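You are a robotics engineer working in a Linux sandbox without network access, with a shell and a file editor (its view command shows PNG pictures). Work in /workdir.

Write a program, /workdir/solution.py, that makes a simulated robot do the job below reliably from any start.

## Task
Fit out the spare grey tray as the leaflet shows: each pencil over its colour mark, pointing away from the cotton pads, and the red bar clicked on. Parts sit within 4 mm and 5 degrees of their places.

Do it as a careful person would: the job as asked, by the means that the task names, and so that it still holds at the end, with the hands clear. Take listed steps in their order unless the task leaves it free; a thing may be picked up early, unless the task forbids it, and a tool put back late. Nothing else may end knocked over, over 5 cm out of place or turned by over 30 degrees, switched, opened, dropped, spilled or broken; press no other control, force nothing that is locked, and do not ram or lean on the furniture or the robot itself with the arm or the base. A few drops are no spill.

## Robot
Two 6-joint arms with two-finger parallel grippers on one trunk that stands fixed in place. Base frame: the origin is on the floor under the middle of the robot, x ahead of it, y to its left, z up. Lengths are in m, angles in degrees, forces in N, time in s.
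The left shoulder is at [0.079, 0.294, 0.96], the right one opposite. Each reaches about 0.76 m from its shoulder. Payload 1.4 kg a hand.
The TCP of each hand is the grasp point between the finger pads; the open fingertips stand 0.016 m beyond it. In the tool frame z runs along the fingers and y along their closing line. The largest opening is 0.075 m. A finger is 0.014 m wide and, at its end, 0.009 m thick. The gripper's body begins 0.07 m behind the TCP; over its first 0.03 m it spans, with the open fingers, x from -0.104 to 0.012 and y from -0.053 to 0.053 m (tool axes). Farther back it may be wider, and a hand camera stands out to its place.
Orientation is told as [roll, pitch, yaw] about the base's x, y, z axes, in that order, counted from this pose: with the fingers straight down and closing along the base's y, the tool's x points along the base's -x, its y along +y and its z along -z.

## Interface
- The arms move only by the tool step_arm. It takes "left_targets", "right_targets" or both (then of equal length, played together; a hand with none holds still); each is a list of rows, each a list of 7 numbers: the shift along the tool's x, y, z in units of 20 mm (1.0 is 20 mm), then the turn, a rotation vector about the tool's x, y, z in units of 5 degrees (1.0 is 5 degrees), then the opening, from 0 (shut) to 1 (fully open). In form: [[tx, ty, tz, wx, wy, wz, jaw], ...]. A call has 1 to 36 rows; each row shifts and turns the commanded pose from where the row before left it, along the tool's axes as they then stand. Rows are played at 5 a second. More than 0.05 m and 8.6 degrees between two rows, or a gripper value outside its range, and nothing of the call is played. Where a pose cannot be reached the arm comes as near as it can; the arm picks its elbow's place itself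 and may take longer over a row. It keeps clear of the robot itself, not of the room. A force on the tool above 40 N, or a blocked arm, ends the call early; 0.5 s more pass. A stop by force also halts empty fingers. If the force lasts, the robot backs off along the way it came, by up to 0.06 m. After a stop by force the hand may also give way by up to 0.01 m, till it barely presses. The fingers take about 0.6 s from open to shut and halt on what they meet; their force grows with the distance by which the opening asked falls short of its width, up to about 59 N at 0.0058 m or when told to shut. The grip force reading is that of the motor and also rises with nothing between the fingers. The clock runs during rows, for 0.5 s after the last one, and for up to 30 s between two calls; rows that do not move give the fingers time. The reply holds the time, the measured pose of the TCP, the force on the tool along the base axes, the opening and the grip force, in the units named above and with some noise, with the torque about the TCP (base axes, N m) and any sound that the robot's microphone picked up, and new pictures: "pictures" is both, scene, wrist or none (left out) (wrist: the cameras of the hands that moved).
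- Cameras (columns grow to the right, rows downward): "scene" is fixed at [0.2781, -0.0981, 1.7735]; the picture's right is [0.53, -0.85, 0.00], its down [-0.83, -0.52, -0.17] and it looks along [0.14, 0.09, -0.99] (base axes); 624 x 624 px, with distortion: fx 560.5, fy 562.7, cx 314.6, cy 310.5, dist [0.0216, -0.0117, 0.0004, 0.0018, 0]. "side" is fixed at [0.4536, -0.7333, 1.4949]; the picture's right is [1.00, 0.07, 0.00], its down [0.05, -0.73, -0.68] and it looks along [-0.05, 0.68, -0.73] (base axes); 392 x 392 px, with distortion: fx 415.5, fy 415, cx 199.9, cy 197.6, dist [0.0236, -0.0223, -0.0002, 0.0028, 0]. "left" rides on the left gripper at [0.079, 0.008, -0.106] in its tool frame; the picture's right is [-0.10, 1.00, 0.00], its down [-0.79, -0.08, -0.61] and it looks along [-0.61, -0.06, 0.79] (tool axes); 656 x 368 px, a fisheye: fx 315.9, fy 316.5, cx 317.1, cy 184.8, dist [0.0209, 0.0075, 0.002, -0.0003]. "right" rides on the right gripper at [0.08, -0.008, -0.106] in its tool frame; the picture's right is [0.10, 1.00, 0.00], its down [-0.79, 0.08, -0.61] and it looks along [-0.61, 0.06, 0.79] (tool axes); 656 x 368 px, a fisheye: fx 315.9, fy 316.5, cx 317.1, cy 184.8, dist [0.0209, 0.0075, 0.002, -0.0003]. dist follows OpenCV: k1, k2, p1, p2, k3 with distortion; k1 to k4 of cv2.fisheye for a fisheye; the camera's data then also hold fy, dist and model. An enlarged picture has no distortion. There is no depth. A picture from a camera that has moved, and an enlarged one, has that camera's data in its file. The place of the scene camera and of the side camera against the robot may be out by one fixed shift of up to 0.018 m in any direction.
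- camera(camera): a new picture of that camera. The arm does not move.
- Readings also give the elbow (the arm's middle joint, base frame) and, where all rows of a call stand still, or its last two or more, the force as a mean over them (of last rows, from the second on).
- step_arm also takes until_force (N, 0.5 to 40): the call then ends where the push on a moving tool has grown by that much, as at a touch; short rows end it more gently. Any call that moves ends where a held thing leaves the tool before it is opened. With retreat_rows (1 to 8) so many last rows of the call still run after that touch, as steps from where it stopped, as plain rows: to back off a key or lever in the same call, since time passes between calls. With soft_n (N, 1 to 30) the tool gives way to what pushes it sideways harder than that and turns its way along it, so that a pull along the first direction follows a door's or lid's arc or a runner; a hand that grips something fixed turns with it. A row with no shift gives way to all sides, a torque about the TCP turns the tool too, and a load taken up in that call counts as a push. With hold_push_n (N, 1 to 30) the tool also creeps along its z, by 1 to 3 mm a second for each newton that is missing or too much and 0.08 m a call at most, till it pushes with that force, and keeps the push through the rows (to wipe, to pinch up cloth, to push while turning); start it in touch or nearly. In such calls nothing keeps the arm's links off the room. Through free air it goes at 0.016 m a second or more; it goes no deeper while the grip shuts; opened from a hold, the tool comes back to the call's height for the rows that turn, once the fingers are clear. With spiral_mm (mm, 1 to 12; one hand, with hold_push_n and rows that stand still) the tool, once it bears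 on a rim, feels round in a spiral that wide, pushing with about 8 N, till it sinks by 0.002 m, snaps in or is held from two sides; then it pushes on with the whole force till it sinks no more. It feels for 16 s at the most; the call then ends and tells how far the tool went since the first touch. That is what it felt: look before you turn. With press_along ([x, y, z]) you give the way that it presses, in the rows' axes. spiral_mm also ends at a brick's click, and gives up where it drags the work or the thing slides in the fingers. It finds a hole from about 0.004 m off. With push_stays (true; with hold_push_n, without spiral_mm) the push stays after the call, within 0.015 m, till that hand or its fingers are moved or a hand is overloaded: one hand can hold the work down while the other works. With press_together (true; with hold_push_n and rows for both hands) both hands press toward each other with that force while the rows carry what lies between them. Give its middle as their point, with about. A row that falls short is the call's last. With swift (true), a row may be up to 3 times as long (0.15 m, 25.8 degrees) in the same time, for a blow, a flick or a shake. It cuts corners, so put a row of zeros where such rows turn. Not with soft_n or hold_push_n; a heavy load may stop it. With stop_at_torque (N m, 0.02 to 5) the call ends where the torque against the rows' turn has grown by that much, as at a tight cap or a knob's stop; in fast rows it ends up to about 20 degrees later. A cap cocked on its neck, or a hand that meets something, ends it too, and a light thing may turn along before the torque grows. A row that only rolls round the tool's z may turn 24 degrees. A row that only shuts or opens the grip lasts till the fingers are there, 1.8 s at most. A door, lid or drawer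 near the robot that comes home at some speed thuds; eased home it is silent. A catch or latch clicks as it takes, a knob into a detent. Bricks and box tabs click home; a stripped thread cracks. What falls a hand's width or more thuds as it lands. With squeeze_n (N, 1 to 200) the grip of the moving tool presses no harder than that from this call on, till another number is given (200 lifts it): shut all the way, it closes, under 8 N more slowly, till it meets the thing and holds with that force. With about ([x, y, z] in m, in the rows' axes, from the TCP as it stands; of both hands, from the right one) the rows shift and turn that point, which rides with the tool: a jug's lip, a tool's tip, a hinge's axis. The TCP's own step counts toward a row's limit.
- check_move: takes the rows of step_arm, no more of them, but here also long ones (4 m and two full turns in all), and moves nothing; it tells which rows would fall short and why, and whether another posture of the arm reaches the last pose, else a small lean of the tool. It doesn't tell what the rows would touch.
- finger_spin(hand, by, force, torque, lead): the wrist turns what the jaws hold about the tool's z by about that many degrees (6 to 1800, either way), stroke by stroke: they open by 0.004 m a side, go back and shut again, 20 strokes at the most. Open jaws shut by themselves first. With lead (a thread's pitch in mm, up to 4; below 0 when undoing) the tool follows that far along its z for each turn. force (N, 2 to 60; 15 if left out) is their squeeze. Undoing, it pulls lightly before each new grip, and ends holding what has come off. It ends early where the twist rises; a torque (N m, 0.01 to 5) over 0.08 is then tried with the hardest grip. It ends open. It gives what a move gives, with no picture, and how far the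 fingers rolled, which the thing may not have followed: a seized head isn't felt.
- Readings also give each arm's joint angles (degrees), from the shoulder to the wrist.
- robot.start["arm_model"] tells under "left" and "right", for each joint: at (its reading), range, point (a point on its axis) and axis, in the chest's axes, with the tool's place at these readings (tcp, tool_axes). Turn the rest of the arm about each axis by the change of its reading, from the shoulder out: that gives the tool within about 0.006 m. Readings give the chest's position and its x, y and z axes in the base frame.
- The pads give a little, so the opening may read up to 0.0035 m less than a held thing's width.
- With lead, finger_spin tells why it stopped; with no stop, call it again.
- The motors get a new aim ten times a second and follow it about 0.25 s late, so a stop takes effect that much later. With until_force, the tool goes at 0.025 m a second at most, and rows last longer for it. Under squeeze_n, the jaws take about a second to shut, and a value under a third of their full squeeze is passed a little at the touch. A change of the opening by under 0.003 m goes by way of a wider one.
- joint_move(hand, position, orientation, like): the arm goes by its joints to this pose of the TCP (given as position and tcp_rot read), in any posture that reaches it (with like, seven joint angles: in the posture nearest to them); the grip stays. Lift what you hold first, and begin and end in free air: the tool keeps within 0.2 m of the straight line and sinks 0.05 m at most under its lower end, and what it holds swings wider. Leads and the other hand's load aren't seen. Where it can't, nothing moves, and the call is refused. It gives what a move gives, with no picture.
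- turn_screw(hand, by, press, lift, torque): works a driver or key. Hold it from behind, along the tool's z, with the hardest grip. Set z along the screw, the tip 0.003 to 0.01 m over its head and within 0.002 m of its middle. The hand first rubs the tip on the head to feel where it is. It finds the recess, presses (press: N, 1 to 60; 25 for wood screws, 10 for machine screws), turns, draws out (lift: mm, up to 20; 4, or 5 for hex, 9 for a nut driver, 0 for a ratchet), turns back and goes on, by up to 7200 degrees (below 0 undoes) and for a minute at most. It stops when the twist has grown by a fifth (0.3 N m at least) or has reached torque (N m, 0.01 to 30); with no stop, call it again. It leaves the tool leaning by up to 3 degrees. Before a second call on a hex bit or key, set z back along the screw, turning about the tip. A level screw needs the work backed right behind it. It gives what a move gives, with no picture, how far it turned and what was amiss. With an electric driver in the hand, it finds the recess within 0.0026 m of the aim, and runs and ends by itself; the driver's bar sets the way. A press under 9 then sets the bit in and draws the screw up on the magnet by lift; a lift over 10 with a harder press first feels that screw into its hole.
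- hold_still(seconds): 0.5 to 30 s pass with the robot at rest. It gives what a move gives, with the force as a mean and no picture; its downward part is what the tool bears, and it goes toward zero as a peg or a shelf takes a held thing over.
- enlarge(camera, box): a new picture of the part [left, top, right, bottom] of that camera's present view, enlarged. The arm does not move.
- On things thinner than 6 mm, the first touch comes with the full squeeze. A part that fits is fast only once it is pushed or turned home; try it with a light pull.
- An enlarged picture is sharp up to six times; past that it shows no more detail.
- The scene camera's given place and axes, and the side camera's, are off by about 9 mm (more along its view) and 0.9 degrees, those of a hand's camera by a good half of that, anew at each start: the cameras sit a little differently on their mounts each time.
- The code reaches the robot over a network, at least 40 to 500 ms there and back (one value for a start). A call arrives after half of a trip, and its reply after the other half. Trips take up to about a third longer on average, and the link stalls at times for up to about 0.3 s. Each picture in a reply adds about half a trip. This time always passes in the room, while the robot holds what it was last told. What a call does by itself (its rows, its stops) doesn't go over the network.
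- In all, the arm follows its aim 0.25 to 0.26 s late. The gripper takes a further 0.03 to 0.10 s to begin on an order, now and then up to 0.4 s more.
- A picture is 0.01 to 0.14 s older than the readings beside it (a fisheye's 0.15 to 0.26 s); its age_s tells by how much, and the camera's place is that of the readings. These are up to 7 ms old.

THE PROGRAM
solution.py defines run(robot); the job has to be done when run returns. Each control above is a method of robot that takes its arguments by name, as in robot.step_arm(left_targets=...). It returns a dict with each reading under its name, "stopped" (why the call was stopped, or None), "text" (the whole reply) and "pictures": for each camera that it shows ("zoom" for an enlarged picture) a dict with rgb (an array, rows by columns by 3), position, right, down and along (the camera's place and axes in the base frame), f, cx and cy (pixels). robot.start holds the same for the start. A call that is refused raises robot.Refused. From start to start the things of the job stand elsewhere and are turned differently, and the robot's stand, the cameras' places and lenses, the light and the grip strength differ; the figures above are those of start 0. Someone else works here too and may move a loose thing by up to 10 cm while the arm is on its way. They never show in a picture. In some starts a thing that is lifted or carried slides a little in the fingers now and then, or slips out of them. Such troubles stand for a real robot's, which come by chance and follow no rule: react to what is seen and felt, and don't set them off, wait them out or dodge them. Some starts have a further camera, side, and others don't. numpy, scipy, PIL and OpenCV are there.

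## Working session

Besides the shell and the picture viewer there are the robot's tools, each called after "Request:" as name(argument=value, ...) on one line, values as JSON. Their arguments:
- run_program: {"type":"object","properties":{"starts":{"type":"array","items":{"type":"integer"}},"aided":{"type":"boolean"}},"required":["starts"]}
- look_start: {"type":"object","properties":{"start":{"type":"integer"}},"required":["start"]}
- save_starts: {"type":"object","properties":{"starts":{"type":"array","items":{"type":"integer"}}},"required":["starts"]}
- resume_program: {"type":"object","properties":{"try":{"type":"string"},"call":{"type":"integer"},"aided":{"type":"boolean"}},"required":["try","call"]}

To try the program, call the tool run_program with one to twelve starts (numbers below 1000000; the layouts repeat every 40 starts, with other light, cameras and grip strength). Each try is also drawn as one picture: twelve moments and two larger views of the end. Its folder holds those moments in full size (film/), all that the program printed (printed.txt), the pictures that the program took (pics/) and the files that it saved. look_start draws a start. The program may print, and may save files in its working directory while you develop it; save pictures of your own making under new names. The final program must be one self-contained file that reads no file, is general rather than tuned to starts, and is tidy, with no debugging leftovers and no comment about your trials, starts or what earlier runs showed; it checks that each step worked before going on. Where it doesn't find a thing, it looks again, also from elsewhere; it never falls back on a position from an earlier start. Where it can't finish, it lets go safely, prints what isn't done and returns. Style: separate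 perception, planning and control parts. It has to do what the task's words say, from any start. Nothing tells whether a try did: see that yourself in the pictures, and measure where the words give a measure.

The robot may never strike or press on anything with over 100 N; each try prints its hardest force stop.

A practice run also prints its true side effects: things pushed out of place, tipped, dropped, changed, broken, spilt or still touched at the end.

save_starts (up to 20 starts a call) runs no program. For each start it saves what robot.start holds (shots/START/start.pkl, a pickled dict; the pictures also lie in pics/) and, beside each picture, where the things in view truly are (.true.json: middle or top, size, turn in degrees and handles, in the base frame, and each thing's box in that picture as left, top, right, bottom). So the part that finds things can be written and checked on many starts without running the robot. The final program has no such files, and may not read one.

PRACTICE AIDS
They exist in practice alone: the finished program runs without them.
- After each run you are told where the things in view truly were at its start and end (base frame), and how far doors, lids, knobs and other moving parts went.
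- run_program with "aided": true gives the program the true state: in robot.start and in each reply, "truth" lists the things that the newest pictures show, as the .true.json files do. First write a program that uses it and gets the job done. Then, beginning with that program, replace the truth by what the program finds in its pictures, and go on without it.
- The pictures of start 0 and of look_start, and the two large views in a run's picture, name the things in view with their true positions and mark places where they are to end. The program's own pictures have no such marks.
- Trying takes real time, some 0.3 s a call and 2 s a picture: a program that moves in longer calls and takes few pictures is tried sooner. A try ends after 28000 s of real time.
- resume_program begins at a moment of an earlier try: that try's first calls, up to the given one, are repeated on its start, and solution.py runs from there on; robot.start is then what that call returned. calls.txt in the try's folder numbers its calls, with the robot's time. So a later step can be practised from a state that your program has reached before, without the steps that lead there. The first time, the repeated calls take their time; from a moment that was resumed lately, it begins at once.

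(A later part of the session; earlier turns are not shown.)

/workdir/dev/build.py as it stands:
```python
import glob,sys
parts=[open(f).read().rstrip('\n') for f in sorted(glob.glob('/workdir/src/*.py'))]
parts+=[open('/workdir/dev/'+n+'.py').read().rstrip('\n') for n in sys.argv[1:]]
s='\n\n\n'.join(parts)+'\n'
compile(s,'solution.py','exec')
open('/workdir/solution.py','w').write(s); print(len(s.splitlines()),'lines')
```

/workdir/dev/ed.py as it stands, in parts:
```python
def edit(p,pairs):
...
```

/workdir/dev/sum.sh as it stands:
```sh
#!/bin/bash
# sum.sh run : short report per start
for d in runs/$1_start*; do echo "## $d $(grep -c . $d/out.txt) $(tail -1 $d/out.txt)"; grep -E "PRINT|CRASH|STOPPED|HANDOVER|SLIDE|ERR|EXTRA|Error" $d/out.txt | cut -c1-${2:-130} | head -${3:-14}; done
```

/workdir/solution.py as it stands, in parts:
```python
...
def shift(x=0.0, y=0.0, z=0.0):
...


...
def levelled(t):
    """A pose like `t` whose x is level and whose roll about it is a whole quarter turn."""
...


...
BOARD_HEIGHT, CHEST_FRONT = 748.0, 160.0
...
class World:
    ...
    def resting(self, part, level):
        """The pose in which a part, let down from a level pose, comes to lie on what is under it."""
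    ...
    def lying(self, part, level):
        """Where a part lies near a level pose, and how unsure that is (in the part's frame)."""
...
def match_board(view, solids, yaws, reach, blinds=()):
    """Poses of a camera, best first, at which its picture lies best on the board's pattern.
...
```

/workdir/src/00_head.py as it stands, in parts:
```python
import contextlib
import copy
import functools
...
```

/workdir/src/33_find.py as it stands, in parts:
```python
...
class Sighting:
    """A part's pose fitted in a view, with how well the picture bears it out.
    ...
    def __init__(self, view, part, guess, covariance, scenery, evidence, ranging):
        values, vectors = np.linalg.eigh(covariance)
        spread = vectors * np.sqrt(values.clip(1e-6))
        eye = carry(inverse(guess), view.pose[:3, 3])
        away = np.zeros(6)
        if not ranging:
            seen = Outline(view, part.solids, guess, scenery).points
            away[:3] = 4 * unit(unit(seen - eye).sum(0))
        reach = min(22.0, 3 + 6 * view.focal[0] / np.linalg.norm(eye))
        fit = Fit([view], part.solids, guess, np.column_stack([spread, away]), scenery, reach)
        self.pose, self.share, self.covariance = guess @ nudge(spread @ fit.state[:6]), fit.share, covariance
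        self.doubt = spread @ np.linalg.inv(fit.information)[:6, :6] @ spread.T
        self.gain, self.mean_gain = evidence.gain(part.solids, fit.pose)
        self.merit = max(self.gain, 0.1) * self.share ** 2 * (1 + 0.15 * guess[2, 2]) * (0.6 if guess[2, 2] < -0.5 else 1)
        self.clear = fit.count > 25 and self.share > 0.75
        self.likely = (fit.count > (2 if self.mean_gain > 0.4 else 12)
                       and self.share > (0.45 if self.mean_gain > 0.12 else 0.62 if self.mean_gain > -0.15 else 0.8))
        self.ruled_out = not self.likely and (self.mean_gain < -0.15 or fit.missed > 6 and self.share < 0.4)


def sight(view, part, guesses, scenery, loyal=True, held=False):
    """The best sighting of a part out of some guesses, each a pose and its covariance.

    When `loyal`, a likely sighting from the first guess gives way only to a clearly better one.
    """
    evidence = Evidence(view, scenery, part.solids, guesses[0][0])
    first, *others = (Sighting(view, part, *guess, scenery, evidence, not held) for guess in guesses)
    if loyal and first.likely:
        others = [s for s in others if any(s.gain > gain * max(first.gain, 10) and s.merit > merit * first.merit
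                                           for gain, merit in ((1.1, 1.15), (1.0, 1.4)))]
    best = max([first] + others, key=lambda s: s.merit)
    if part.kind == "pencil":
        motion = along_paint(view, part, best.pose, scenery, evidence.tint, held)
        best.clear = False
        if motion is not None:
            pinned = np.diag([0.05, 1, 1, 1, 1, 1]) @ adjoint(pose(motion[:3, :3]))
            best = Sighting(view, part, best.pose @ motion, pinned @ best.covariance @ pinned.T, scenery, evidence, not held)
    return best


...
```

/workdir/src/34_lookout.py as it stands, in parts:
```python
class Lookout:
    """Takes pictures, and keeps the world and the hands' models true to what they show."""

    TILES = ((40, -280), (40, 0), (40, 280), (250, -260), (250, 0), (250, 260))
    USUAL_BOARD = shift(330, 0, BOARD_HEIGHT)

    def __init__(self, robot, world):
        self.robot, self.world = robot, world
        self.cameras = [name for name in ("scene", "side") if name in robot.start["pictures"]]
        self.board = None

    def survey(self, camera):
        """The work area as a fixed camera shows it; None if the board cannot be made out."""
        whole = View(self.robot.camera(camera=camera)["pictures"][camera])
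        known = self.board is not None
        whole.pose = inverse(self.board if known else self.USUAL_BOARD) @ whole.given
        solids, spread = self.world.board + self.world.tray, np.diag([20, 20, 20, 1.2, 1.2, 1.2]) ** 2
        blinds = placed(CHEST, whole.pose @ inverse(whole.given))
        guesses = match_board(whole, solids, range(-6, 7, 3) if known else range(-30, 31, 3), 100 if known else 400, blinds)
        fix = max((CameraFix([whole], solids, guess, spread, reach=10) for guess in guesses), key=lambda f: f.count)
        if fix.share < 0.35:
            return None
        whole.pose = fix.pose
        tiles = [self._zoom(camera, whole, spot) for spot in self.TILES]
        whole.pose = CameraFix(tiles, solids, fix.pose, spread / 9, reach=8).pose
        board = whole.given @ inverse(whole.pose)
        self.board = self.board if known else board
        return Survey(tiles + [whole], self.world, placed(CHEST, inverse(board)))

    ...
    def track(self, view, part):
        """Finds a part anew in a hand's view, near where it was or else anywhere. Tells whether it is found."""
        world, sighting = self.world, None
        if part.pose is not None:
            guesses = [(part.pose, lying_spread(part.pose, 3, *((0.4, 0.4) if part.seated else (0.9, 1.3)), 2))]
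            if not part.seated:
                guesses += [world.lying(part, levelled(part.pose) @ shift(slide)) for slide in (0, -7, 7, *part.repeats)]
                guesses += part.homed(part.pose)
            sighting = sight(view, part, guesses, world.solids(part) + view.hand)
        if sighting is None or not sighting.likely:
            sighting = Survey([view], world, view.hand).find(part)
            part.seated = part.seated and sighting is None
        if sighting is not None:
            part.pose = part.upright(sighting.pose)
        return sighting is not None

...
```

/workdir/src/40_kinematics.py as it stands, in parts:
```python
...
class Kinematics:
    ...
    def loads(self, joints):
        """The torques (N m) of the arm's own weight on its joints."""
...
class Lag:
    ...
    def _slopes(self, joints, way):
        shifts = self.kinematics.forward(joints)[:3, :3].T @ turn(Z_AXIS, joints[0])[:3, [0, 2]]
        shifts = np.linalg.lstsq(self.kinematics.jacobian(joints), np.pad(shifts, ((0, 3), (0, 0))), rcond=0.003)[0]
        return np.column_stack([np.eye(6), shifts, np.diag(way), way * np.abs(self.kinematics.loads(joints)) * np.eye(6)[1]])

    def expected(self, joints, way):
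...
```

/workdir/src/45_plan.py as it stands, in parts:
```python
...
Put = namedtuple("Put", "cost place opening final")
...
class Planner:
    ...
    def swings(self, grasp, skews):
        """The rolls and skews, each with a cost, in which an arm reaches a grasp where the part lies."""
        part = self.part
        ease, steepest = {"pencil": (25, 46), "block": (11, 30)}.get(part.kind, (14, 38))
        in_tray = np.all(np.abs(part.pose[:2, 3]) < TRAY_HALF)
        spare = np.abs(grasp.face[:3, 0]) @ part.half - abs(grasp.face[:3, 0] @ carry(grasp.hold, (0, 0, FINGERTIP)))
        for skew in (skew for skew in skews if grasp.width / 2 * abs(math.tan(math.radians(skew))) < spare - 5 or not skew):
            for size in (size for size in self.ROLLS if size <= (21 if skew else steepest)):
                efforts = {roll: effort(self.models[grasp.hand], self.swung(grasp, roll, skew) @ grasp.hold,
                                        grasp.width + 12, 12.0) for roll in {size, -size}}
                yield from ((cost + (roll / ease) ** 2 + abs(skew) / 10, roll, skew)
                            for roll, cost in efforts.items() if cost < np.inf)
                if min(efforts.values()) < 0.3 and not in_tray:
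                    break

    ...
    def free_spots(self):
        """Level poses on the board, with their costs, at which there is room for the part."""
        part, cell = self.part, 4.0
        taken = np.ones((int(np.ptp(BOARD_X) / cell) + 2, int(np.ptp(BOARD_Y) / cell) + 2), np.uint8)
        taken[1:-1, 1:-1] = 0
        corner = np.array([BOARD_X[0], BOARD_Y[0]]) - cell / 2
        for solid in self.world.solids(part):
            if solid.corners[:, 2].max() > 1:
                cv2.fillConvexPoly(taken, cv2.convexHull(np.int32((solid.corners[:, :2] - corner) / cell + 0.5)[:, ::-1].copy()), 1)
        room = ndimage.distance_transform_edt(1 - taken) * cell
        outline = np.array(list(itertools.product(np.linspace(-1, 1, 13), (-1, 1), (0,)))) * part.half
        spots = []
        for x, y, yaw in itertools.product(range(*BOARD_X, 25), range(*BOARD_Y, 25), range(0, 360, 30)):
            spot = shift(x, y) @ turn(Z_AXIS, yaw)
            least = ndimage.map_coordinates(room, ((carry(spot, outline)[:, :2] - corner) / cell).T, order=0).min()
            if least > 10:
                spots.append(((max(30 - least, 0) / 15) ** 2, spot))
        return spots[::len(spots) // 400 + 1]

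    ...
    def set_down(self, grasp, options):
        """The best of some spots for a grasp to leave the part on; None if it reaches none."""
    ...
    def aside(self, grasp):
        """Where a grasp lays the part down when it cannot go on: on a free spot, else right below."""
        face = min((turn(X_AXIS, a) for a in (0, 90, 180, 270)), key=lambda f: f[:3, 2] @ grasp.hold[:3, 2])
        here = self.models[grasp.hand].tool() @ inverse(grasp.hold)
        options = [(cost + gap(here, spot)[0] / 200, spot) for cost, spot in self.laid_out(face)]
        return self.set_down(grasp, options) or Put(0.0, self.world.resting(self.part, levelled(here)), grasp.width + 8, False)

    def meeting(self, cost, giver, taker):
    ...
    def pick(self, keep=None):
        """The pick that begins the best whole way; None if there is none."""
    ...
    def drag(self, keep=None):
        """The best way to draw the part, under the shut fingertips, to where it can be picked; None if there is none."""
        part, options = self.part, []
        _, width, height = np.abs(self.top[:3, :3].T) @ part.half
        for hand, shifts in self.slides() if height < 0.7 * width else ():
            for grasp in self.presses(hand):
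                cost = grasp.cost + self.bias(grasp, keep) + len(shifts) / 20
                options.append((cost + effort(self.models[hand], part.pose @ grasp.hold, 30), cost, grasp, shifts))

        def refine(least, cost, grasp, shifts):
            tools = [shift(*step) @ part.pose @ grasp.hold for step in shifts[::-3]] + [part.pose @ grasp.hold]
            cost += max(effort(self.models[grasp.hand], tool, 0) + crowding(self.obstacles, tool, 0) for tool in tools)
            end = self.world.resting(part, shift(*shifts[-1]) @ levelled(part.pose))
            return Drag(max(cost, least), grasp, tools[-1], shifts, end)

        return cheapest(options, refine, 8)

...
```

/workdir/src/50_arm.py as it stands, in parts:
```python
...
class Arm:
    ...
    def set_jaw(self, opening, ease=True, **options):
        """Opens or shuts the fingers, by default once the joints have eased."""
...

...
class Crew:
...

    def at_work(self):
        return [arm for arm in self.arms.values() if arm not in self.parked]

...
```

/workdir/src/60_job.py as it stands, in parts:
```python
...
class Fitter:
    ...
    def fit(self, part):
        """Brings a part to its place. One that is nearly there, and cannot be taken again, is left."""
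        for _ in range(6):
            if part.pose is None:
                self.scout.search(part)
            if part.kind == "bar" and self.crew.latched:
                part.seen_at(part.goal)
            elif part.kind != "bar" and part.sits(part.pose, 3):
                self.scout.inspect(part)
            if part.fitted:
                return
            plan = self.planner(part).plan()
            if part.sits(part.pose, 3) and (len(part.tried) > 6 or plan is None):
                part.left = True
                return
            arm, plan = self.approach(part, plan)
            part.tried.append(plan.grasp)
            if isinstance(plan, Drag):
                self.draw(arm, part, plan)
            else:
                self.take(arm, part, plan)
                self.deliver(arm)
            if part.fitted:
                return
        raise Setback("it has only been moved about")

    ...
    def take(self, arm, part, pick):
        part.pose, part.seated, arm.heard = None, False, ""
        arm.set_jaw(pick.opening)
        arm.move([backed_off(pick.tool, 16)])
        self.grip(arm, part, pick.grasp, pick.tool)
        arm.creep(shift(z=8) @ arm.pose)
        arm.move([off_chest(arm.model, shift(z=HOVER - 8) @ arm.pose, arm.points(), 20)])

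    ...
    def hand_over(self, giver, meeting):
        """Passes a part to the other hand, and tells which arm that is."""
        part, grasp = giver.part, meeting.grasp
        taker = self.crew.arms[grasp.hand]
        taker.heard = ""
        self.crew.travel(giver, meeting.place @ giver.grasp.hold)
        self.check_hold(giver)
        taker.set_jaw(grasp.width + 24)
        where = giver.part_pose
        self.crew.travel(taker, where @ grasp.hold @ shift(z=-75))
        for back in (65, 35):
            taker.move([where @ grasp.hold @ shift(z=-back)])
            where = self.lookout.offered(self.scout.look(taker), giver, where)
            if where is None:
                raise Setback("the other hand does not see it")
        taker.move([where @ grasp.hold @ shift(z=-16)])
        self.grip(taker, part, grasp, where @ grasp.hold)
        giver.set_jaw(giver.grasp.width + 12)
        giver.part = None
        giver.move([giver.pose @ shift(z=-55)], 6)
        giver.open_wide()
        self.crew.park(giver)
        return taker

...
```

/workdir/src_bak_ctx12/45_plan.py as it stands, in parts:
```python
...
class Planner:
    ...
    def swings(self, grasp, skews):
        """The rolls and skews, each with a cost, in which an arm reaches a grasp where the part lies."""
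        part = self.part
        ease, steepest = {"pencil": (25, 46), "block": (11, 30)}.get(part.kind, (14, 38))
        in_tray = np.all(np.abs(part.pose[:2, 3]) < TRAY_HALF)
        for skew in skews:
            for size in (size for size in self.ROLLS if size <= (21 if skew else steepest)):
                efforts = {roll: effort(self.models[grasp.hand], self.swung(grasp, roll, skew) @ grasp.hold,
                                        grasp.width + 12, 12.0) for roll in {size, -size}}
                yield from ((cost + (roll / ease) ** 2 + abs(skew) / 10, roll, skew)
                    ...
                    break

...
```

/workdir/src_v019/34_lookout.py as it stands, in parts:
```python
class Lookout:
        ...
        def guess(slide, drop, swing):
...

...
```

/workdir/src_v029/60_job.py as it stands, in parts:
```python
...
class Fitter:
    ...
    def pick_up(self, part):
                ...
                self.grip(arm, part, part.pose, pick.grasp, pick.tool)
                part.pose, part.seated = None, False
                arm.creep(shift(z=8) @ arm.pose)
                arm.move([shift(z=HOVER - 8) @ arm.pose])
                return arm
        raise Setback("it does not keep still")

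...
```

```bash
cd /workdir && cat > /tmp/e4.py <<'EOF'
exec(open('dev/ed.py').read())
edit('src/00_head.py',[('import contextlib\n','''"""Fits out the spare grey tray: divider, pencil rests, pencils, cotton pads, erasers and the red bar.

Perception fits solid models to the edges in the cameras' pictures; this finds the parts and
corrects each arm's model of its own errors. Planning chooses grasps, ways to let go and routes.
Control carries them out, checks each step by sight, feel or sound, and begins it anew if it fails.
Lengths are in millimetres and angles in degrees.
"""

import contextlib
''')])
edit('src/33_find.py',[
('''        self.merit = max(self.gain, 0.1) * self.share ** 2 * (1 + 0.15 * guess[2, 2]) * (0.6 if guess[2, 2] < -0.5 else 1)
''','''        usual = (1 + 0.15 * guess[2, 2]) * (0.6 if guess[2, 2] < -0.5 else 1)
        self.merit = max(self.gain, 0.1) * self.share ** 2 * usual
'''),
('''            best = Sighting(view, part, best.pose @ motion, pinned @ best.covariance @ pinned.T, scenery, evidence, not held)
''','''            covariance = pinned @ best.covariance @ pinned.T
            best = Sighting(view, part, best.pose @ motion, covariance, scenery, evidence, not held)
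''')])
edit('src/34_lookout.py',[
('    USUAL_BOARD = shift(330, 0, BOARD_HEIGHT)\n','    SEARCH_CENTRE = shift(330, 0, BOARD_HEIGHT)\n'),
('self.USUAL_BOARD','self.SEARCH_CENTRE'),
('''        guesses = match_board(whole, solids, range(-6, 7, 3) if known else range(-30, 31, 3), 100 if known else 400, blinds)
''','''        yaws, reach = (range(-6, 7, 3), 100) if known else (range(-30, 31, 3), 400)
        guesses = match_board(whole, solids, yaws, reach, blinds)
'''),
('''                guesses += [world.lying(part, levelled(part.pose) @ shift(slide)) for slide in (0, -7, 7, *part.repeats)]
''','''                slides = (0, -7, 7, *part.repeats)
                guesses += [world.lying(part, levelled(part.pose) @ shift(slide)) for slide in slides]
''')])
edit('src/40_kinematics.py',[
('''        return np.column_stack([np.eye(6), shifts, np.diag(way), way * np.abs(self.kinematics.loads(joints)) * np.eye(6)[1]])
''','''        shoulder = way * np.abs(self.kinematics.loads(joints)) * np.eye(6)[1]
        return np.column_stack([np.eye(6), shifts, np.diag(way), shoulder])
''')])
edit('src/45_plan.py',[
('''        for skew in (skew for skew in skews if grasp.width / 2 * abs(math.tan(math.radians(skew))) < spare - 5 or not skew):
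''','''        for skew in skews:
            if skew and grasp.width / 2 * abs(math.tan(math.radians(skew))) >= spare - 5:
                continue
'''),
('''                cv2.fillConvexPoly(taken, cv2.convexHull(np.int32((solid.corners[:, :2] - corner) / cell + 0.5)[:, ::-1].copy()), 1)
''','''                cells = np.int32((solid.corners[:, :2] - corner) / cell + 0.5)
                cv2.fillConvexPoly(taken, cv2.convexHull(cells[:, ::-1].copy()), 1)
'''),
('''        return self.set_down(grasp, options) or Put(0.0, self.world.resting(self.part, levelled(here)), grasp.width + 8, False)
''','''        below = Put(0.0, self.world.resting(self.part, levelled(here)), grasp.width + 8, False)
        return self.set_down(grasp, options) or below
'''),
('''"""The best way to draw the part, under the shut fingertips, to where it can be picked; None if there is none."""''',
 '''"""The best way to draw the part, under the shut fingertips, to where it can be picked; else None."""''')])
edit('src/60_job.py',[
('''            if part.kind == "bar" and self.crew.latched:
''','''            if part.kind == "bar" and part.tried and self.crew.latched:
'''),
('''        part.pose, part.seated, arm.heard = None, False, ""
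        arm.set_jaw(pick.opening)
''','''        part.pose, part.seated = None, False
        self.crew.forget_sounds()
        arm.set_jaw(pick.opening)
'''),
('''        taker.heard = ""
''','')])
edit('src/50_arm.py',[
('''    def at_work(self):
''','''    def forget_sounds(self):
        for arm in self.arms.values():
            arm.heard = ""

    def at_work(self):
''')])
EOF
python /tmp/e4.py && python dev/build.py && awk 'length>120{print FILENAME": "FNR": "length}' solution.py
cat > dev/unused.py <<'EOF'
import ast,re,builtins
s=open('/workdir/solution.py').read(); t=ast.parse(s)
words=re.findall(r'[A-Za-z_]\w*',s)
from collections import Counter
c=Counter(words)
for n in ast.walk(t):
    if isinstance(n,(ast.FunctionDef,ast.ClassDef)) and c[n.name]<2: print('unused def',n.name)
    if isinstance(n,ast.Name) and isinstance(n.ctx,ast.Store) and c[n.id]<2: print('unused name',n.id,n.lineno)
    if isinstance(n,ast.Attribute) and isinstance(n.ctx,ast.Store) and c[n.attr]<2: print('unused attr',n.attr,n.lineno)
    if isinstance(n,ast.alias) and c[(n.asname or n.name).split('.')[0]]<2: print('unused import',n.name)
# locals assigned but never read; undefined globals
import symtable
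def walk(tb,top):
    for sym in tb.get_symbols():
        if tb.get_type()=='function':
            if sym.is_global() and sym.get_name() not in top and not hasattr(builtins,sym.get_name()): print('undefined',sym.get_name(),'in',tb.get_name())
    for ch in tb.get_children(): walk(ch,top)
tb=symtable.symtable(s,'s','exec'); walk(tb,{x.get_name() for x in tb.get_symbols() if x.is_assigned() or x.is_imported() or x.is_namespace()})
for f in ast.walk(t):
    if isinstance(f,ast.FunctionDef):
        st={n.id for n in ast.walk(f) if isinstance(n,ast.Name) and isinstance(n.ctx,ast.Store)}|{a.arg for a in f.args.args}
        ld={n.id for n in ast.walk(f) if isinstance(n,ast.Name) and isinstance(n.ctx,ast.Load)}
        for x in st-ld-{'_','self'}: print('unread',x,'in',f.name)
EOF
python dev/unused.py; cat dev/replay.py | head -60; ls runs | tail -8
```

```text
2677 lines
undefined self in top
exec(open('/workdir/dev/rlib.py').read())
import types
TN={'red':'carmine','orange':'tangerine','yellow':'lemon','green':'leaf','turquoise':'turquoise','blue':'cobalt','purple':'plum','pink':'blush','divider':'divider','rest':'rest','pads':'cotton','green eraser':'green block','pink eraser':'pink block','bar':'clip bar'}
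def f1(v): return '('+' '.join('%.1f'%x for x in v)+')'
def cases(run,tags,only=None):
    run=run.replace('s','_start'); R=load(run); S=pickle.load(open(f'/workdir/runs/{run}/sights.pkl','rb'))
    o=[np.array(t['centre'])*1000-[175,120,13] for t in R[0][2].get('truth',[]) if t['name']=='tray divider']
    tray={}; last=None
    for i,(n,k,x) in enumerate(R):
        for q in x.get('truth') or []:
            if q['name']=='spare grey tray': last=np.r_[np.array(q['centre'][:2])*1000,748]
        tray[i]=last
    for s in S:
        o=[tray[s['n']]]
        if s['tag'] not in tags or (only and s['n'] not in only): continue
        W=World()
        for p,(a,b,c) in zip(W.parts,s['parts']): p.pose,p.seated,p.fitted=a,b,c
        x=R[s['n']][2]; v=View(pic(x['pictures'][s['hand']])); v.pose=s['pose']; v.hand=placed(hand_mask(s['opening']),s['tool'])
        L=Lookout.__new__(Lookout); L.world=W; part=W.parts[s['part']]
        T=[dict(t,at=np.array(t['centre'])*1000-o[0]) for t in x.get('truth',[]) if TN[part.material] in t['name']]
        arm=types.SimpleNamespace(part=part,pose=s['tool'],opening=s['opening'],grasp=Grasp(s['hand'],s.get('hold'),0,0,None))
        yield s,v,L,part,arm,T
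def terr(T,P):
    if not T or P is None: return None,None
    t=min(T,key=lambda t:np.linalg.norm(t['at']-P[:3,3])); return t['at']-P[:3,3],t
038_start57
038_start63
038_start65
039_start44
039_start46
039_start47
039_start48
039_start54
```

```bash
cd /workdir && rm -rf src_v040 && cp -r src src_v040 && python dev/build.py dbg
```

```text
2796 lines
```

Request:
run_program(starts=[82,85,88,90,93,95,98,100,106,108], aided=false)

```text
start 82: the program ran to its end; ended at 1367 s after 524 calls; force stops 0; side effects: none; picture: runs/040_start82/film.png
truly, at the start (base frame, m): tray divider middle [0.431, 0.025, 0.761], turned -90.0 degrees; pencil rest middle [0.53, -0.014, 0.743], turned 167.0 degrees; pencil rest middle [0.496, -0.258, 0.757], turned 63.0 degrees; carmine studio pencil middle [0.322, 0.18, 0.767], turned -90.0 degrees; tangerine studio pencil middle [0.436, 0.18, 0.767], turned 90.0 degrees; lemon studio pencil middle [0.208, 0.18, 0.767], turned -90.0 degrees; leaf studio pencil middle [0.398, 0.18, 0.767], turned -90.0 degrees; turquoise studio pencil middle [0.284, 0.18, 0.767], turned 90.0 degrees; cobalt studio pencil middle [0.474, 0.18, 0.767], turned -90.0 degrees; plum studio pencil middle [0.246, 0.18, 0.767], turned -90.0 degrees; blush studio pencil middle [0.36, 0.18, 0.767], turned -90.0 degrees; banded cotton pad bundle middle [0.438, -0.375, 0.76], turned 9.0 degrees; pink block eraser middle [0.275, -0.448, 0.747], turned -162.0 degrees; green block eraser middle [0.29, -0.29, 0.755], turned -133.0 degrees; clip bar middle [0.425, -0.131, 0.759], turned 82.0 degrees; spare grey tray middle [0.256, -0.095, 0.763], turned -90.0 degrees
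truly, at the end (base frame, m): tray divider middle [0.254, -0.056, 0.765], turned -90.0 degrees; pencil rest middle [0.255, -0.2, 0.761], turned -90.0 degrees; pencil rest middle [0.255, -0.1, 0.761], turned 90.0 degrees; carmine studio pencil middle [0.201, -0.152, 0.768], turned -90.0 degrees; tangerine studio pencil middle [0.216, -0.153, 0.768], turned -90.0 degrees; lemon studio pencil middle [0.232, -0.154, 0.768], turned -90.0 degrees; leaf studio pencil middle [0.247, -0.151, 0.768], turned -90.0 degrees; turquoise studio pencil middle [0.263, -0.155, 0.768], turned -90.0 degrees; cobalt studio pencil middle [0.278, -0.152, 0.768], turned -90.0 degrees; plum studio pencil middle [0.294, -0.153, 0.768], turned -90.0 degrees; blush studio pencil middle [0.309, -0.153, 0.768], turned -90.0 degrees; banded cotton pad bundle middle [0.283, 0.002, 0.764], turned 90.0 degrees; pink block eraser middle [0.217, 0.026, 0.759], turned -90.0 degrees; green block eraser middle [0.219, -0.019, 0.759], turned -92.0 degrees; clip bar middle [0.254, -0.15, 0.782], turned -90.0 degrees

start 85: the program ran to its end; ended at 1223 s after 457 calls; force stops 0; side effects: none; picture: runs/040_start85/film.png
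truly, at the start (base frame, m): tray divider middle [0.531, 0.025, 0.761], turned -90.0 degrees; pencil rest middle [0.663, 0.092, 0.743], turned 43.0 degrees; pencil rest middle [0.537, -0.136, 0.757], turned 95.0 degrees; carmine studio pencil middle [0.422, 0.18, 0.767], turned -90.0 degrees; tangerine studio pencil middle [0.536, 0.18, 0.767], turned 90.0 degrees; lemon studio pencil middle [0.308, 0.18, 0.767], turned -90.0 degrees; leaf studio pencil middle [0.498, 0.18, 0.767], turned -90.0 degrees; turquoise studio pencil middle [0.384, 0.18, 0.767], turned 90.0 degrees; cobalt studio pencil middle [0.574, 0.18, 0.767], turned -90.0 degrees; plum studio pencil middle [0.346, 0.18, 0.767], turned -90.0 degrees; blush studio pencil middle [0.46, 0.18, 0.767], turned -90.0 degrees; banded cotton pad bundle middle [0.301, -0.355, 0.76], turned 51.0 degrees; pink block eraser middle [0.465, -0.316, 0.755], turned -158.0 degrees; green block eraser middle [0.451, -0.408, 0.753], turned -98.0 degrees; clip bar middle [0.591, -0.21, 0.757], turned -59.0 degrees; spare grey tray middle [0.356, -0.095, 0.763], turned -90.0 degrees
truly, at the end (base frame, m): tray divider middle [0.356, -0.056, 0.765], turned -90.0 degrees; pencil rest middle [0.357, -0.2, 0.761], turned -90.0 degrees; pencil rest middle [0.357, -0.1, 0.761], turned 90.0 degrees; carmine studio pencil middle [0.303, -0.152, 0.768], turned -90.0 degrees; tangerine studio pencil middle [0.318, -0.153, 0.768], turned -90.0 degrees; lemon studio pencil middle [0.334, -0.152, 0.768], turned -90.0 degrees; leaf studio pencil middle [0.349, -0.149, 0.768], turned -90.0 degrees; turquoise studio pencil middle [0.365, -0.152, 0.768], turned -90.0 degrees; cobalt studio pencil middle [0.38, -0.153, 0.768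], turned -90.0 degrees; plum studio pencil middle [0.396, -0.152, 0.768], turned -90.0 degrees; blush studio pencil middle [0.411, -0.153, 0.768], turned -90.0 degrees; banded cotton pad bundle middle [0.383, 0.002, 0.764], turned 90.0 degrees; pink block eraser middle [0.322, 0.025, 0.759], turned -91.0 degrees; green block eraser middle [0.321, -0.018, 0.759], turned -90.0 degrees; clip bar middle [0.357, -0.15, 0.782], turned -90.0 degrees

start 88: the program ran to its end; ended at 1835 s after 637 calls; force stops 0; side effects: none; picture: runs/040_start88/film.png
truly, at the start (base frame, m): tray divider middle [0.431, 0.125, 0.761], turned -90.0 degrees; pencil rest middle [0.546, 0.046, 0.749], turned -161.0 degrees; pencil rest middle [0.492, -0.168, 0.757], turned 8.0 degrees; carmine studio pencil middle [0.322, 0.28, 0.767], turned -90.0 degrees; tangerine studio pencil middle [0.436, 0.28, 0.767], turned 90.0 degrees; lemon studio pencil middle [0.208, 0.28, 0.767], turned -90.0 degrees; leaf studio pencil middle [0.398, 0.28, 0.767], turned -90.0 degrees; turquoise studio pencil middle [0.284, 0.28, 0.767], turned 90.0 degrees; cobalt studio pencil middle [0.474, 0.28, 0.767], turned -90.0 degrees; plum studio pencil middle [0.246, 0.28, 0.767], turned -90.0 degrees; blush studio pencil middle [0.36, 0.28, 0.767], turned -90.0 degrees; banded cotton pad bundle middle [0.195, -0.308, 0.759], turned -91.0 degrees; pink block eraser middle [0.268, -0.347, 0.747], turned -74.0 degrees; green block eraser middle [0.446, -0.115, 0.755], turned -22.0 degrees; clip bar middle [0.416, -0.28, 0.757], turned -21.0 degrees; pencil project board middle [0.341, 0.04, 0.754], turned -90.0 degrees
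truly, at the end (base frame, m): tray divider middle [0.255, 0.044, 0.765], turned -90.0 degrees; pencil rest middle [0.254, -0.1, 0.761], turned -90.0 degrees; pencil rest middle [0.255, 0.0, 0.761], turned 90.0 degrees; carmine studio pencil middle [0.2, -0.054, 0.768], turned -90.0 degrees; tangerine studio pencil middle [0.216, -0.052, 0.768], turned -90.0 degrees; lemon studio pencil middle [0.231, -0.053, 0.768], turned -90.0 degrees; leaf studio pencil middle [0.247, -0.052, 0.768], turned -90.0 degrees; turquoise studio pencil middle [0.262, -0.055, 0.768], turned -90.0 degrees; cobalt studio pencil middle [0.278, -0.052, 0.768], turned -90.0 degrees; plum studio pencil middle [0.293, -0.052, 0.768], turned -90.0 degrees; blush studio pencil middle [0.309, -0.053, 0.768], turned -90.0 degrees; banded cotton pad bundle middle [0.283, 0.103, 0.764], turned 90.0 degrees; pink block eraser middle [0.22, 0.126, 0.759], turned -90.0 degrees; green block eraser middle [0.217, 0.082, 0.759], turned 90.0 degrees; clip bar middle [0.255, -0.05, 0.782], turned -90.0 degrees

start 90: the program ran to its end; ended at 1366 s after 486 calls; force stops 0; side effects: none; picture: runs/040_start90/film.png
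truly, at the start (base frame, m): tray divider middle [0.581, 0.075, 0.761], turned -90.0 degrees; pencil rest middle [0.574, -0.168, 0.757], turned 75.0 degrees; pencil rest middle [0.587, -0.263, 0.757], turned -32.0 degrees; carmine studio pencil middle [0.472, 0.23, 0.767], turned -90.0 degrees; tangerine studio pencil middle [0.586, 0.23, 0.767], turned 90.0 degrees; lemon studio pencil middle [0.358, 0.23, 0.767], turned -90.0 degrees; leaf studio pencil middle [0.548, 0.23, 0.767], turned -90.0 degrees; turquoise studio pencil middle [0.434, 0.23, 0.767], turned 90.0 degrees; cobalt studio pencil middle [0.624, 0.23, 0.767], turned -90.0 degrees; plum studio pencil middle [0.396, 0.23, 0.767], turned -90.0 degrees; blush studio pencil middle [0.51, 0.23, 0.767], turned -90.0 degrees; banded cotton pad bundle middle [0.346, -0.288, 0.76], turned -145.0 degrees; pink block eraser middle [0.5, -0.389, 0.747], turned 110.0 degrees; green block eraser middle [0.417, -0.416, 0.747], turned 84.0 degrees; clip bar middle [0.694, -0.038, 0.751], turned -169.0 degrees; spare grey tray middle [0.406, -0.045, 0.763], turned -90.0 degrees
truly, at the end (base frame, m): tray divider middle [0.406, -0.007, 0.765], turned -90.0 degrees; pencil rest middle [0.406, -0.051, 0.761], turned 90.0 degrees; pencil rest middle [0.406, -0.151, 0.761], turned -90.0 degrees; carmine studio pencil middle [0.352, -0.105, 0.768], turned -90.0 degrees; tangerine studio pencil middle [0.367, -0.103, 0.768], turned -90.0 degrees; lemon studio pencil middle [0.383, -0.102, 0.768], turned -90.0 degrees; leaf studio pencil middle [0.398, -0.103, 0.768], turned -90.0 degrees; turquoise studio pencil middle [0.414, -0.103, 0.768], turned -90.0 degrees; cobalt studio pencil middle [0.429, -0.103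, 0.768], turned -90.0 degrees; plum studio pencil middle [0.445, -0.101, 0.768], turned -90.0 degrees; blush studio pencil middle [0.46, -0.104, 0.768], turned -90.0 degrees; banded cotton pad bundle middle [0.433, 0.049, 0.764], turned -90.0 degrees; pink block eraser middle [0.371, 0.075, 0.759], turned 90.0 degrees; green block eraser middle [0.372, 0.031, 0.759], turned 89.0 degrees; clip bar middle [0.706, -0.035, 0.751], turned -169.0 degrees

start 93: the program ran to its end; ended at 526 s after 132 calls; force stops 0; side effects: none; picture: runs/040_start93/film.png
truly, at the start (base frame, m): tray divider middle [0.481, 0.025, 0.761], turned -90.0 degrees; pencil rest middle [0.599, -0.016, 0.749], turned -6.0 degrees; pencil rest middle [0.194, -0.058, 0.749], turned -177.0 degrees; carmine studio pencil middle [0.372, 0.18, 0.767], turned -90.0 degrees; tangerine studio pencil middle [0.486, 0.18, 0.767], turned 90.0 degrees; lemon studio pencil middle [0.258, 0.18, 0.767], turned -90.0 degrees; leaf studio pencil middle [0.448, 0.18, 0.767], turned -90.0 degrees; turquoise studio pencil middle [0.334, 0.18, 0.767], turned 90.0 degrees; cobalt studio pencil middle [0.524, 0.18, 0.767], turned -90.0 degrees; plum studio pencil middle [0.296, 0.18, 0.767], turned -90.0 degrees; blush studio pencil middle [0.41, 0.18, 0.767], turned -90.0 degrees; banded cotton pad bundle middle [0.461, -0.339, 0.76], turned 153.0 degrees; pink block eraser middle [0.426, -0.237, 0.755], turned 57.0 degrees; green block eraser middle [0.524, -0.169, 0.755], turned -140.0 degrees; clip bar middle [0.567, -0.23, 0.756], turned 98.0 degrees; spare grey tray middle [0.306, -0.095, 0.763], turned -90.0 degrees
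truly, at the end (base frame, m): tray divider middle [0.306, -0.056, 0.765], turned -90.0 degrees; pencil rest middle [0.599, -0.016, 0.749], turned -6.0 degrees; pencil rest middle [0.194, -0.058, 0.749], turned -177.0 degrees; carmine studio pencil middle [0.372, 0.18, 0.767], turned -90.0 degrees; tangerine studio pencil middle [0.486, 0.18, 0.767], turned 90.0 degrees; lemon studio pencil middle [0.258, 0.18, 0.767], turned -90.0 degrees; leaf studio pencil middle [0.448, 0.18, 0.767], turned -90.0 degrees; turquoise studio pencil middle [0.334, 0.18, 0.767], turned 90.0 degrees; cobalt studio pencil middle [0.524, 0.18, 0.767], turned -90.0 degrees; plum studio pencil middle [0.296, 0.18, 0.767], turned -90.0 degrees; blush studio pencil middle [0.41, 0.18, 0.767], turned -90.0 degrees; banded cotton pad bundle middle [0.461, -0.339, 0.76], turned 153.0 degrees; pink block eraser middle [0.426, -0.237, 0.755], turned 57.0 degrees; green block eraser middle [0.524, -0.169, 0.755], turned -140.0 degrees; clip bar middle [0.567, -0.23, 0.756], turned 98.0 degrees

start 95: the program ran to its end; ended at 1221 s after 496 calls; force stops 0; side effects: none; picture: runs/040_start95/film.png
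truly, at the start (base frame, m): tray divider middle [0.581, 0.025, 0.761], turned -90.0 degrees; pencil rest middle [0.686, -0.069, 0.755], turned 105.0 degrees; pencil rest middle [0.519, -0.116, 0.757], turned 158.0 degrees; carmine studio pencil middle [0.472, 0.18, 0.767], turned -90.0 degrees; tangerine studio pencil middle [0.586, 0.18, 0.767], turned 90.0 degrees; lemon studio pencil middle [0.358, 0.18, 0.767], turned -90.0 degrees; leaf studio pencil middle [0.548, 0.18, 0.767], turned -90.0 degrees; turquoise studio pencil middle [0.434, 0.18, 0.767], turned 90.0 degrees; cobalt studio pencil middle [0.624, 0.18, 0.767], turned -90.0 degrees; plum studio pencil middle [0.396, 0.18, 0.767], turned -90.0 degrees; blush studio pencil middle [0.51, 0.18, 0.767], turned -90.0 degrees; banded cotton pad bundle middle [0.358, -0.31, 0.76], turned -139.0 degrees; pink block eraser middle [0.522, -0.45, 0.747], turned -4.0 degrees; green block eraser middle [0.612, -0.2, 0.755], turned -159.0 degrees; clip bar middle [0.592, -0.305, 0.758], turned -88.0 degrees; spare grey tray middle [0.406, -0.095, 0.763], turned -90.0 degrees
truly, at the end (base frame, m): tray divider middle [0.408, -0.056, 0.765], turned -90.0 degrees; pencil rest middle [0.408, -0.2, 0.761], turned 90.0 degrees; pencil rest middle [0.408, -0.1, 0.761], turned 90.0 degrees; carmine studio pencil middle [0.353, -0.154, 0.768], turned -90.0 degrees; tangerine studio pencil middle [0.369, -0.153, 0.768], turned -90.0 degrees; lemon studio pencil middle [0.384, -0.153, 0.768], turned -90.0 degrees; leaf studio pencil middle [0.4, -0.153, 0.768], turned -90.0 degrees; turquoise studio pencil middle [0.415, -0.152, 0.768], turned -90.0 degrees; cobalt studio pencil middle [0.431, -0.151, 0.768],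 turned -90.0 degrees; plum studio pencil middle [0.446, -0.153, 0.768], turned -90.0 degrees; blush studio pencil middle [0.462, -0.156, 0.768], turned -90.0 degrees; banded cotton pad bundle middle [0.436, 0.002, 0.764], turned -90.0 degrees; pink block eraser middle [0.37, 0.024, 0.759], turned -90.0 degrees; green block eraser middle [0.373, -0.019, 0.759], turned 90.0 degrees; clip bar middle [0.407, -0.15, 0.782], turned -90.0 degrees

start 98: the program ran to its end; ended at 1052 s after 488 calls; force stops 0; side effects: none; picture: runs/040_start98/film.png
truly, at the start (base frame, m): tray divider middle [0.531, 0.075, 0.761], turned -90.0 degrees; pencil rest middle [0.624, 0.013, 0.756], turned -57.0 degrees; pencil rest middle [0.567, -0.075, 0.757], turned 95.0 degrees; carmine studio pencil middle [0.422, 0.23, 0.767], turned -90.0 degrees; tangerine studio pencil middle [0.536, 0.23, 0.767], turned 90.0 degrees; lemon studio pencil middle [0.308, 0.23, 0.767], turned -90.0 degrees; leaf studio pencil middle [0.498, 0.23, 0.767], turned -90.0 degrees; turquoise studio pencil middle [0.384, 0.23, 0.767], turned 90.0 degrees; cobalt studio pencil middle [0.574, 0.23, 0.767], turned -90.0 degrees; plum studio pencil middle [0.346, 0.23, 0.767], turned -90.0 degrees; blush studio pencil middle [0.46, 0.23, 0.767], turned -90.0 degrees; banded cotton pad bundle middle [0.311, -0.245, 0.76], turned -169.0 degrees; pink block eraser middle [0.539, -0.404, 0.747], turned -170.0 degrees; green block eraser middle [0.543, -0.123, 0.755], turned -104.0 degrees; clip bar middle [0.556, -0.258, 0.759], turned 136.0 degrees
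truly, at the end (base frame, m): tray divider middle [0.356, -0.005, 0.765], turned -90.0 degrees; pencil rest middle [0.356, -0.149, 0.761], turned -90.0 degrees; pencil rest middle [0.356, -0.049, 0.761], turned 90.0 degrees; carmine studio pencil middle [0.302, -0.102, 0.768], turned -90.0 degrees; tangerine studio pencil middle [0.317, -0.103, 0.768], turned -90.0 degrees; lemon studio pencil middle [0.333, -0.1, 0.768], turned -90.0 degrees; leaf studio pencil middle [0.348, -0.102, 0.768], turned -90.0 degrees; turquoise studio pencil middle [0.364, -0.101, 0.768], turned -90.0 degrees; cobalt studio pencil middle [0.379, -0.101, 0.768], turned -90.0 degrees; plum studio pencil middle [0.395, -0.102, 0.768], turned -90.0 degrees; blush studio pencil middle [0.41, -0.101, 0.768], turned -90.0 degrees; banded cotton pad bundle middle [0.384, 0.053, 0.764], turned -91.0 degrees; pink block eraser middle [0.321, 0.077, 0.759], turned 90.0 degrees; green block eraser middle [0.321, 0.03, 0.759], turned -90.0 degrees; clip bar middle [0.356, -0.1, 0.782], turned 90.0 degrees

start 100: the program ran to its end; ended at 918 s after 382 calls; force stops 0; side effects: none; picture: runs/040_start100/film.png
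truly, at the start (base frame, m): tray divider middle [0.531, 0.025, 0.761], turned -90.0 degrees; pencil rest middle [0.593, -0.063, 0.757], turned -72.0 degrees; pencil rest middle [0.621, -0.154, 0.756], turned 84.0 degrees; carmine studio pencil middle [0.422, 0.18, 0.767], turned -90.0 degrees; tangerine studio pencil middle [0.536, 0.18, 0.767], turned 90.0 degrees; lemon studio pencil middle [0.308, 0.18, 0.767], turned -90.0 degrees; leaf studio pencil middle [0.498, 0.18, 0.767], turned -90.0 degrees; turquoise studio pencil middle [0.384, 0.18, 0.767], turned 90.0 degrees; cobalt studio pencil middle [0.574, 0.18, 0.767], turned -90.0 degrees; plum studio pencil middle [0.346, 0.18, 0.767], turned -90.0 degrees; blush studio pencil middle [0.46, 0.18, 0.767], turned -90.0 degrees; banded cotton pad bundle middle [0.472, -0.418, 0.758], turned -95.0 degrees; pink block eraser middle [0.361, -0.33, 0.755], turned -36.0 degrees; green block eraser middle [0.588, -0.262, 0.755], turned 34.0 degrees; clip bar middle [0.529, -0.185, 0.759], turned -90.0 degrees; spare grey tray middle [0.356, -0.095, 0.763], turned -90.0 degrees
truly, at the end (base frame, m): tray divider middle [0.357, -0.056, 0.765], turned -90.0 degrees; pencil rest middle [0.356, -0.1, 0.761], turned -90.0 degrees; pencil rest middle [0.356, -0.2, 0.761], turned 90.0 degrees; carmine studio pencil middle [0.302, -0.152, 0.768], turned -90.0 degrees; tangerine studio pencil middle [0.317, -0.15, 0.768], turned -90.0 degrees; lemon studio pencil middle [0.333, -0.152, 0.768], turned -90.0 degrees; leaf studio pencil middle [0.348, -0.153, 0.768], turned -90.0 degrees; turquoise studio pencil middle [0.364, -0.152, 0.768], turned -90.0 degrees; cobalt studio pencil middle [0.379, -0.152, 0.768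], turned -90.0 degrees; plum studio pencil middle [0.395, -0.154, 0.768], turned -90.0 degrees; blush studio pencil middle [0.41, -0.152, 0.768], turned -90.0 degrees; banded cotton pad bundle middle [0.385, 0.001, 0.764], turned -90.0 degrees; pink block eraser middle [0.321, 0.026, 0.759], turned -90.0 degrees; green block eraser middle [0.32, -0.018, 0.759], turned 90.0 degrees; clip bar middle [0.357, -0.15, 0.782], turned -90.0 degrees

start 106: the program ran to its end; ended at 1305 s after 308 calls; force stops 0; side effects: pt tray is still touched; picture: runs/040_start106/film.png
truly, at the start (base frame, m): tray divider middle [0.581, 0.025, 0.761], turned -90.0 degrees; pencil rest middle [0.696, -0.085, 0.749], turned 0.0 degrees; pencil rest middle [0.669, 0.044, 0.749], turned 178.0 degrees; carmine studio pencil middle [0.472, 0.18, 0.767], turned -90.0 degrees; tangerine studio pencil middle [0.586, 0.18, 0.767], turned 90.0 degrees; lemon studio pencil middle [0.358, 0.18, 0.767], turned -90.0 degrees; leaf studio pencil middle [0.548, 0.18, 0.767], turned -90.0 degrees; turquoise studio pencil middle [0.434, 0.18, 0.767], turned 90.0 degrees; cobalt studio pencil middle [0.624, 0.18, 0.767], turned -90.0 degrees; plum studio pencil middle [0.396, 0.18, 0.767], turned -90.0 degrees; blush studio pencil middle [0.51, 0.18, 0.767], turned -90.0 degrees; banded cotton pad bundle middle [0.356, -0.39, 0.76], turned 67.0 degrees; pink block eraser middle [0.563, -0.267, 0.755], turned -70.0 degrees; green block eraser middle [0.588, -0.34, 0.755], turned 100.0 degrees; clip bar middle [0.579, -0.185, 0.759], turned -90.0 degrees; spare grey tray middle [0.406, -0.095, 0.763], turned -90.0 degrees
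truly, at the end (base frame, m): tray divider middle [0.323, 0.058, 0.812], turned -150.0 degrees; pencil rest middle [0.285, 0.037, 0.822], turned 30.0 degrees; pencil rest middle [0.72, 0.148, 0.743], turned -177.0 degrees; carmine studio pencil middle [0.312, 0.291, 0.767], turned -69.0 degrees; tangerine studio pencil middle [0.419, 0.331, 0.767], turned 111.0 degrees; lemon studio pencil middle [0.206, 0.25, 0.767], turned -69.0 degrees; leaf studio pencil middle [0.383, 0.318, 0.767], turned -69.0 degrees; turquoise studio pencil middle [0.277, 0.277, 0.767], turned 111.0 degrees; cobalt studio pencil middle [0.453, 0.348, 0.767], turned -69.0 degrees; plum studio pencil middle [0.242, 0.263, 0.767], turned -69.0 degrees; blush studio pencil middle [0.348, 0.304, 0.767], turned -69.0 degrees; banded cotton pad bundle middle [0.408, -0.284, 0.76], turned 88.0 degrees; pink block eraser middle [0.557, -0.095, 0.755], turned -49.0 degrees; green block eraser middle [0.606, -0.155, 0.755], turned 121.0 degrees; clip bar middle [0.543, -0.013, 0.759], turned -70.0 degrees

start 108: the program ran to its end; ended at 938 s after 389 calls; force stops 0; side effects: none; picture: runs/040_start108/film.png
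truly, at the start (base frame, m): tray divider middle [0.581, 0.175, 0.761], turned -90.0 degrees; pencil rest middle [0.645, 0.11, 0.757], turned -90.0 degrees; pencil rest middle [0.457, -0.186, 0.757], turned 151.0 degrees; carmine studio pencil middle [0.472, 0.33, 0.767], turned -90.0 degrees; tangerine studio pencil middle [0.586, 0.33, 0.767], turned 90.0 degrees; lemon studio pencil middle [0.358, 0.33, 0.767], turned -90.0 degrees; leaf studio pencil middle [0.548, 0.33, 0.767], turned -90.0 degrees; turquoise studio pencil middle [0.434, 0.33, 0.767], turned 90.0 degrees; cobalt studio pencil middle [0.624, 0.33, 0.767], turned -90.0 degrees; plum studio pencil middle [0.396, 0.33, 0.767], turned -90.0 degrees; blush studio pencil middle [0.51, 0.33, 0.767], turned -90.0 degrees; banded cotton pad bundle middle [0.575, -0.145, 0.76], turned -143.0 degrees; pink block eraser middle [0.374, -0.276, 0.752], turned 161.0 degrees; green block eraser middle [0.536, -0.267, 0.753], turned 160.0 degrees; clip bar middle [0.569, -0.05, 0.759], turned -70.0 degrees; spare grey tray middle [0.406, 0.055, 0.763], turned -90.0 degrees
truly, at the end (base frame, m): tray divider middle [0.406, 0.095, 0.765], turned -90.0 degrees; pencil rest middle [0.407, -0.05, 0.761], turned -90.0 degrees; pencil rest middle [0.407, 0.05, 0.761], turned 90.0 degrees; carmine studio pencil middle [0.353, -0.002, 0.768], turned -90.0 degrees; tangerine studio pencil middle [0.368, -0.002, 0.768], turned -90.0 degrees; lemon studio pencil middle [0.384, -0.003, 0.768], turned -90.0 degrees; leaf studio pencil middle [0.399, -0.003, 0.768], turned -90.0 degrees; turquoise studio pencil middle [0.415, -0.003, 0.768], turned -90.0 degrees; cobalt studio pencil middle [0.43, -0.001, 0.768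], turned -90.0 degrees; plum studio pencil middle [0.446, -0.003, 0.768], turned -90.0 degrees; blush studio pencil middle [0.461, -0.003, 0.768], turned -90.0 degrees; banded cotton pad bundle middle [0.433, 0.151, 0.764], turned -89.0 degrees; pink block eraser middle [0.371, 0.175, 0.759], turned 90.0 degrees; green block eraser middle [0.371, 0.132, 0.759], turned 90.0 degrees; clip bar middle [0.407, 0.0, 0.782], turned -90.0 degrees
```

```bash
cd /workdir; dev/sum.sh 040 150 24
```

```text
## runs/040_start100 399 [382 918] END r1638
[370 886] EXTRA [('heard', 'snap')]
[382 918] PRINT The tray is fitted out.
## runs/040_start106 277 [308 1305] END r3680
[72 216] PRINT first pencil rest: the fingers have not shut on it
[129 402] PRINT first pencil rest: the board does not show where it should
[135 451] PRINT first pencil rest: it is not where it was
[144 490] PRINT first pencil rest: the board does not show where it should
[194 680] PRINT second pencil rest: it is not where it was
[231 918] PRINT second pencil rest: the fingers have not shut on it
[264 1079]   HANDOVER (61.9 -39.6 94.0 89.0 -15.7 -15.7) r tip(-15.5 0.0 -5.7) z(0.0 0.0 -10.0) w6.0
[272 1113] PRINT second pencil rest: the board does not show where it should
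[290 1184] PRINT second pencil rest: the board does not show where it should
[298 1239] PRINT second pencil rest: the board does not show where it should
[306 1295] PRINT second pencil rest: the board does not show where it should
[306 1295] PRINT Given up at: second pencil rest
[308 1305] PRINT Not done: second pencil rest, pink pencil, purple pencil, blue pencil, turquoise pencil, green pencil, yellow pencil, orange pencil, 
## runs/040_start108 404 [389 938] END r1618
[377 905] EXTRA [('heard', 'snap')]
[389 938] PRINT The tray is fitted out.
## runs/040_start82 543 [524 1367] END r3061
[116 356]   HANDOVER (96.1 189.4 96.2 66.3 0.0 0.0) r tip(4.0 0.0 -4.3) z(3.4 -0.0 -9.4) w6.0
[446 1210] EXTRA [('heard', 'snap')]
[447 1211] EXTRA [('heard', 'pop')]
[452 1219] EXTRA [('heard', 'snap')]
[453 1220] EXTRA [('heard', 'pop')]
[458 1229] EXTRA [('heard', 'snap')]
[459 1230] EXTRA [('heard', 'pop')]
[482 1264] PRINT red bar: it does not click on
[512 1338] EXTRA [('heard', 'snap')]
[524 1367] PRINT The tray is fitted out.
## runs/040_start85 460 [457 1223] END r2753
[131 467]   HANDOVER (0.8 89.0 96.5 44.5 7.9 19.0) r tip(31.0 -0.0 -5.7) z(0.0 0.0 -10.0) w6.0
[193 616] PRINT purple pencil: the fingers have met something
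[445 1189] EXTRA [('heard', 'snap')]
[457 1223] PRINT The tray is fitted out.
## runs/040_start88 601 [637 1835] END r3473
[44 115] PRINT divider: the fingers have not shut on it
[89 247] PRINT first pencil rest: no hand can take it where it lies
[103 299] PRINT first pencil rest: no hand can take it where it lies
[386 1034] PRINT cotton pads: the fingers have not shut on it
[479 1345] PRINT green eraser: it does not sit in its place
[560 1618] PRINT pink eraser: the fingers have not shut on it
[625 1803] EXTRA [('heard', 'snap')]
[637 1835] PRINT The tray is fitted out.
## runs/040_start90 522 [486 1366] END r2367
[309 826] PRINT green eraser: the fingers have not shut on it
[390 1031] PRINT red bar: the fingers have not shut on it
[412 1087] PRINT red bar: no hand can take it where it lies
[430 1149] PRINT red bar: no hand can take it where it lies
[448 1209] PRINT red bar: no hand can take it where it lies
[466 1273] PRINT red bar: no hand can take it where it lies
[484 1342] PRINT red bar: no hand can take it where it lies
[484 1342] PRINT Given up at: red bar
[486 1366] PRINT Not done: red bar
## runs/040_start93 108 [132 526] END r1450
[60 158] PRINT first pencil rest: no hand can take it where it lies
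[74 226] PRINT first pencil rest: no hand can take it where it lies
[88 291] PRINT first pencil rest: no hand can take it where it lies
[102 355] PRINT first pencil rest: no hand can take it where it lies
[116 420] PRINT first pencil rest: no hand can take it where it lies
[130 486] PRINT first pencil rest: no hand can take it where it lies
[130 486] PRINT Given up at: first pencil rest
[132 526] PRINT Not done: first pencil rest, second pencil rest, pink pencil, purple pencil, blue pencil, turquoise pencil, green pencil, yellow penci
## runs/040_start95 508 [496 1221] END r2171
[223 530] PRINT green pencil: it does not sit in its place
[280 686] STOPPED stopped in row 19 (left hand): the held thing left the tool; the commanded pose is now the measured one
[280 686] EXTRA [('stopped in row 19 (left hand)', 'the held thing left the tool; the commanded pose is now the measured one')]
[281 687] PRINT orange pencil: stopped in row 19 (left hand): the held thing left the tool; the commanded pose is now the measured one
[382 932] PRINT green eraser: it does not sit in its place
[409 1001] PRINT green eraser: it does not sit in its place
[484 1188] EXTRA [('heard', 'snap')]
[496 1221] PRINT The tray is fitted out.
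## runs/040_start98 520 [488 1052] END r1956
[379 787] PRINT pink eraser: it does not sit in its place
[476 1022] EXTRA [('heard', 'snap')]
[488 1052] PRINT The tray is fitted out.
```

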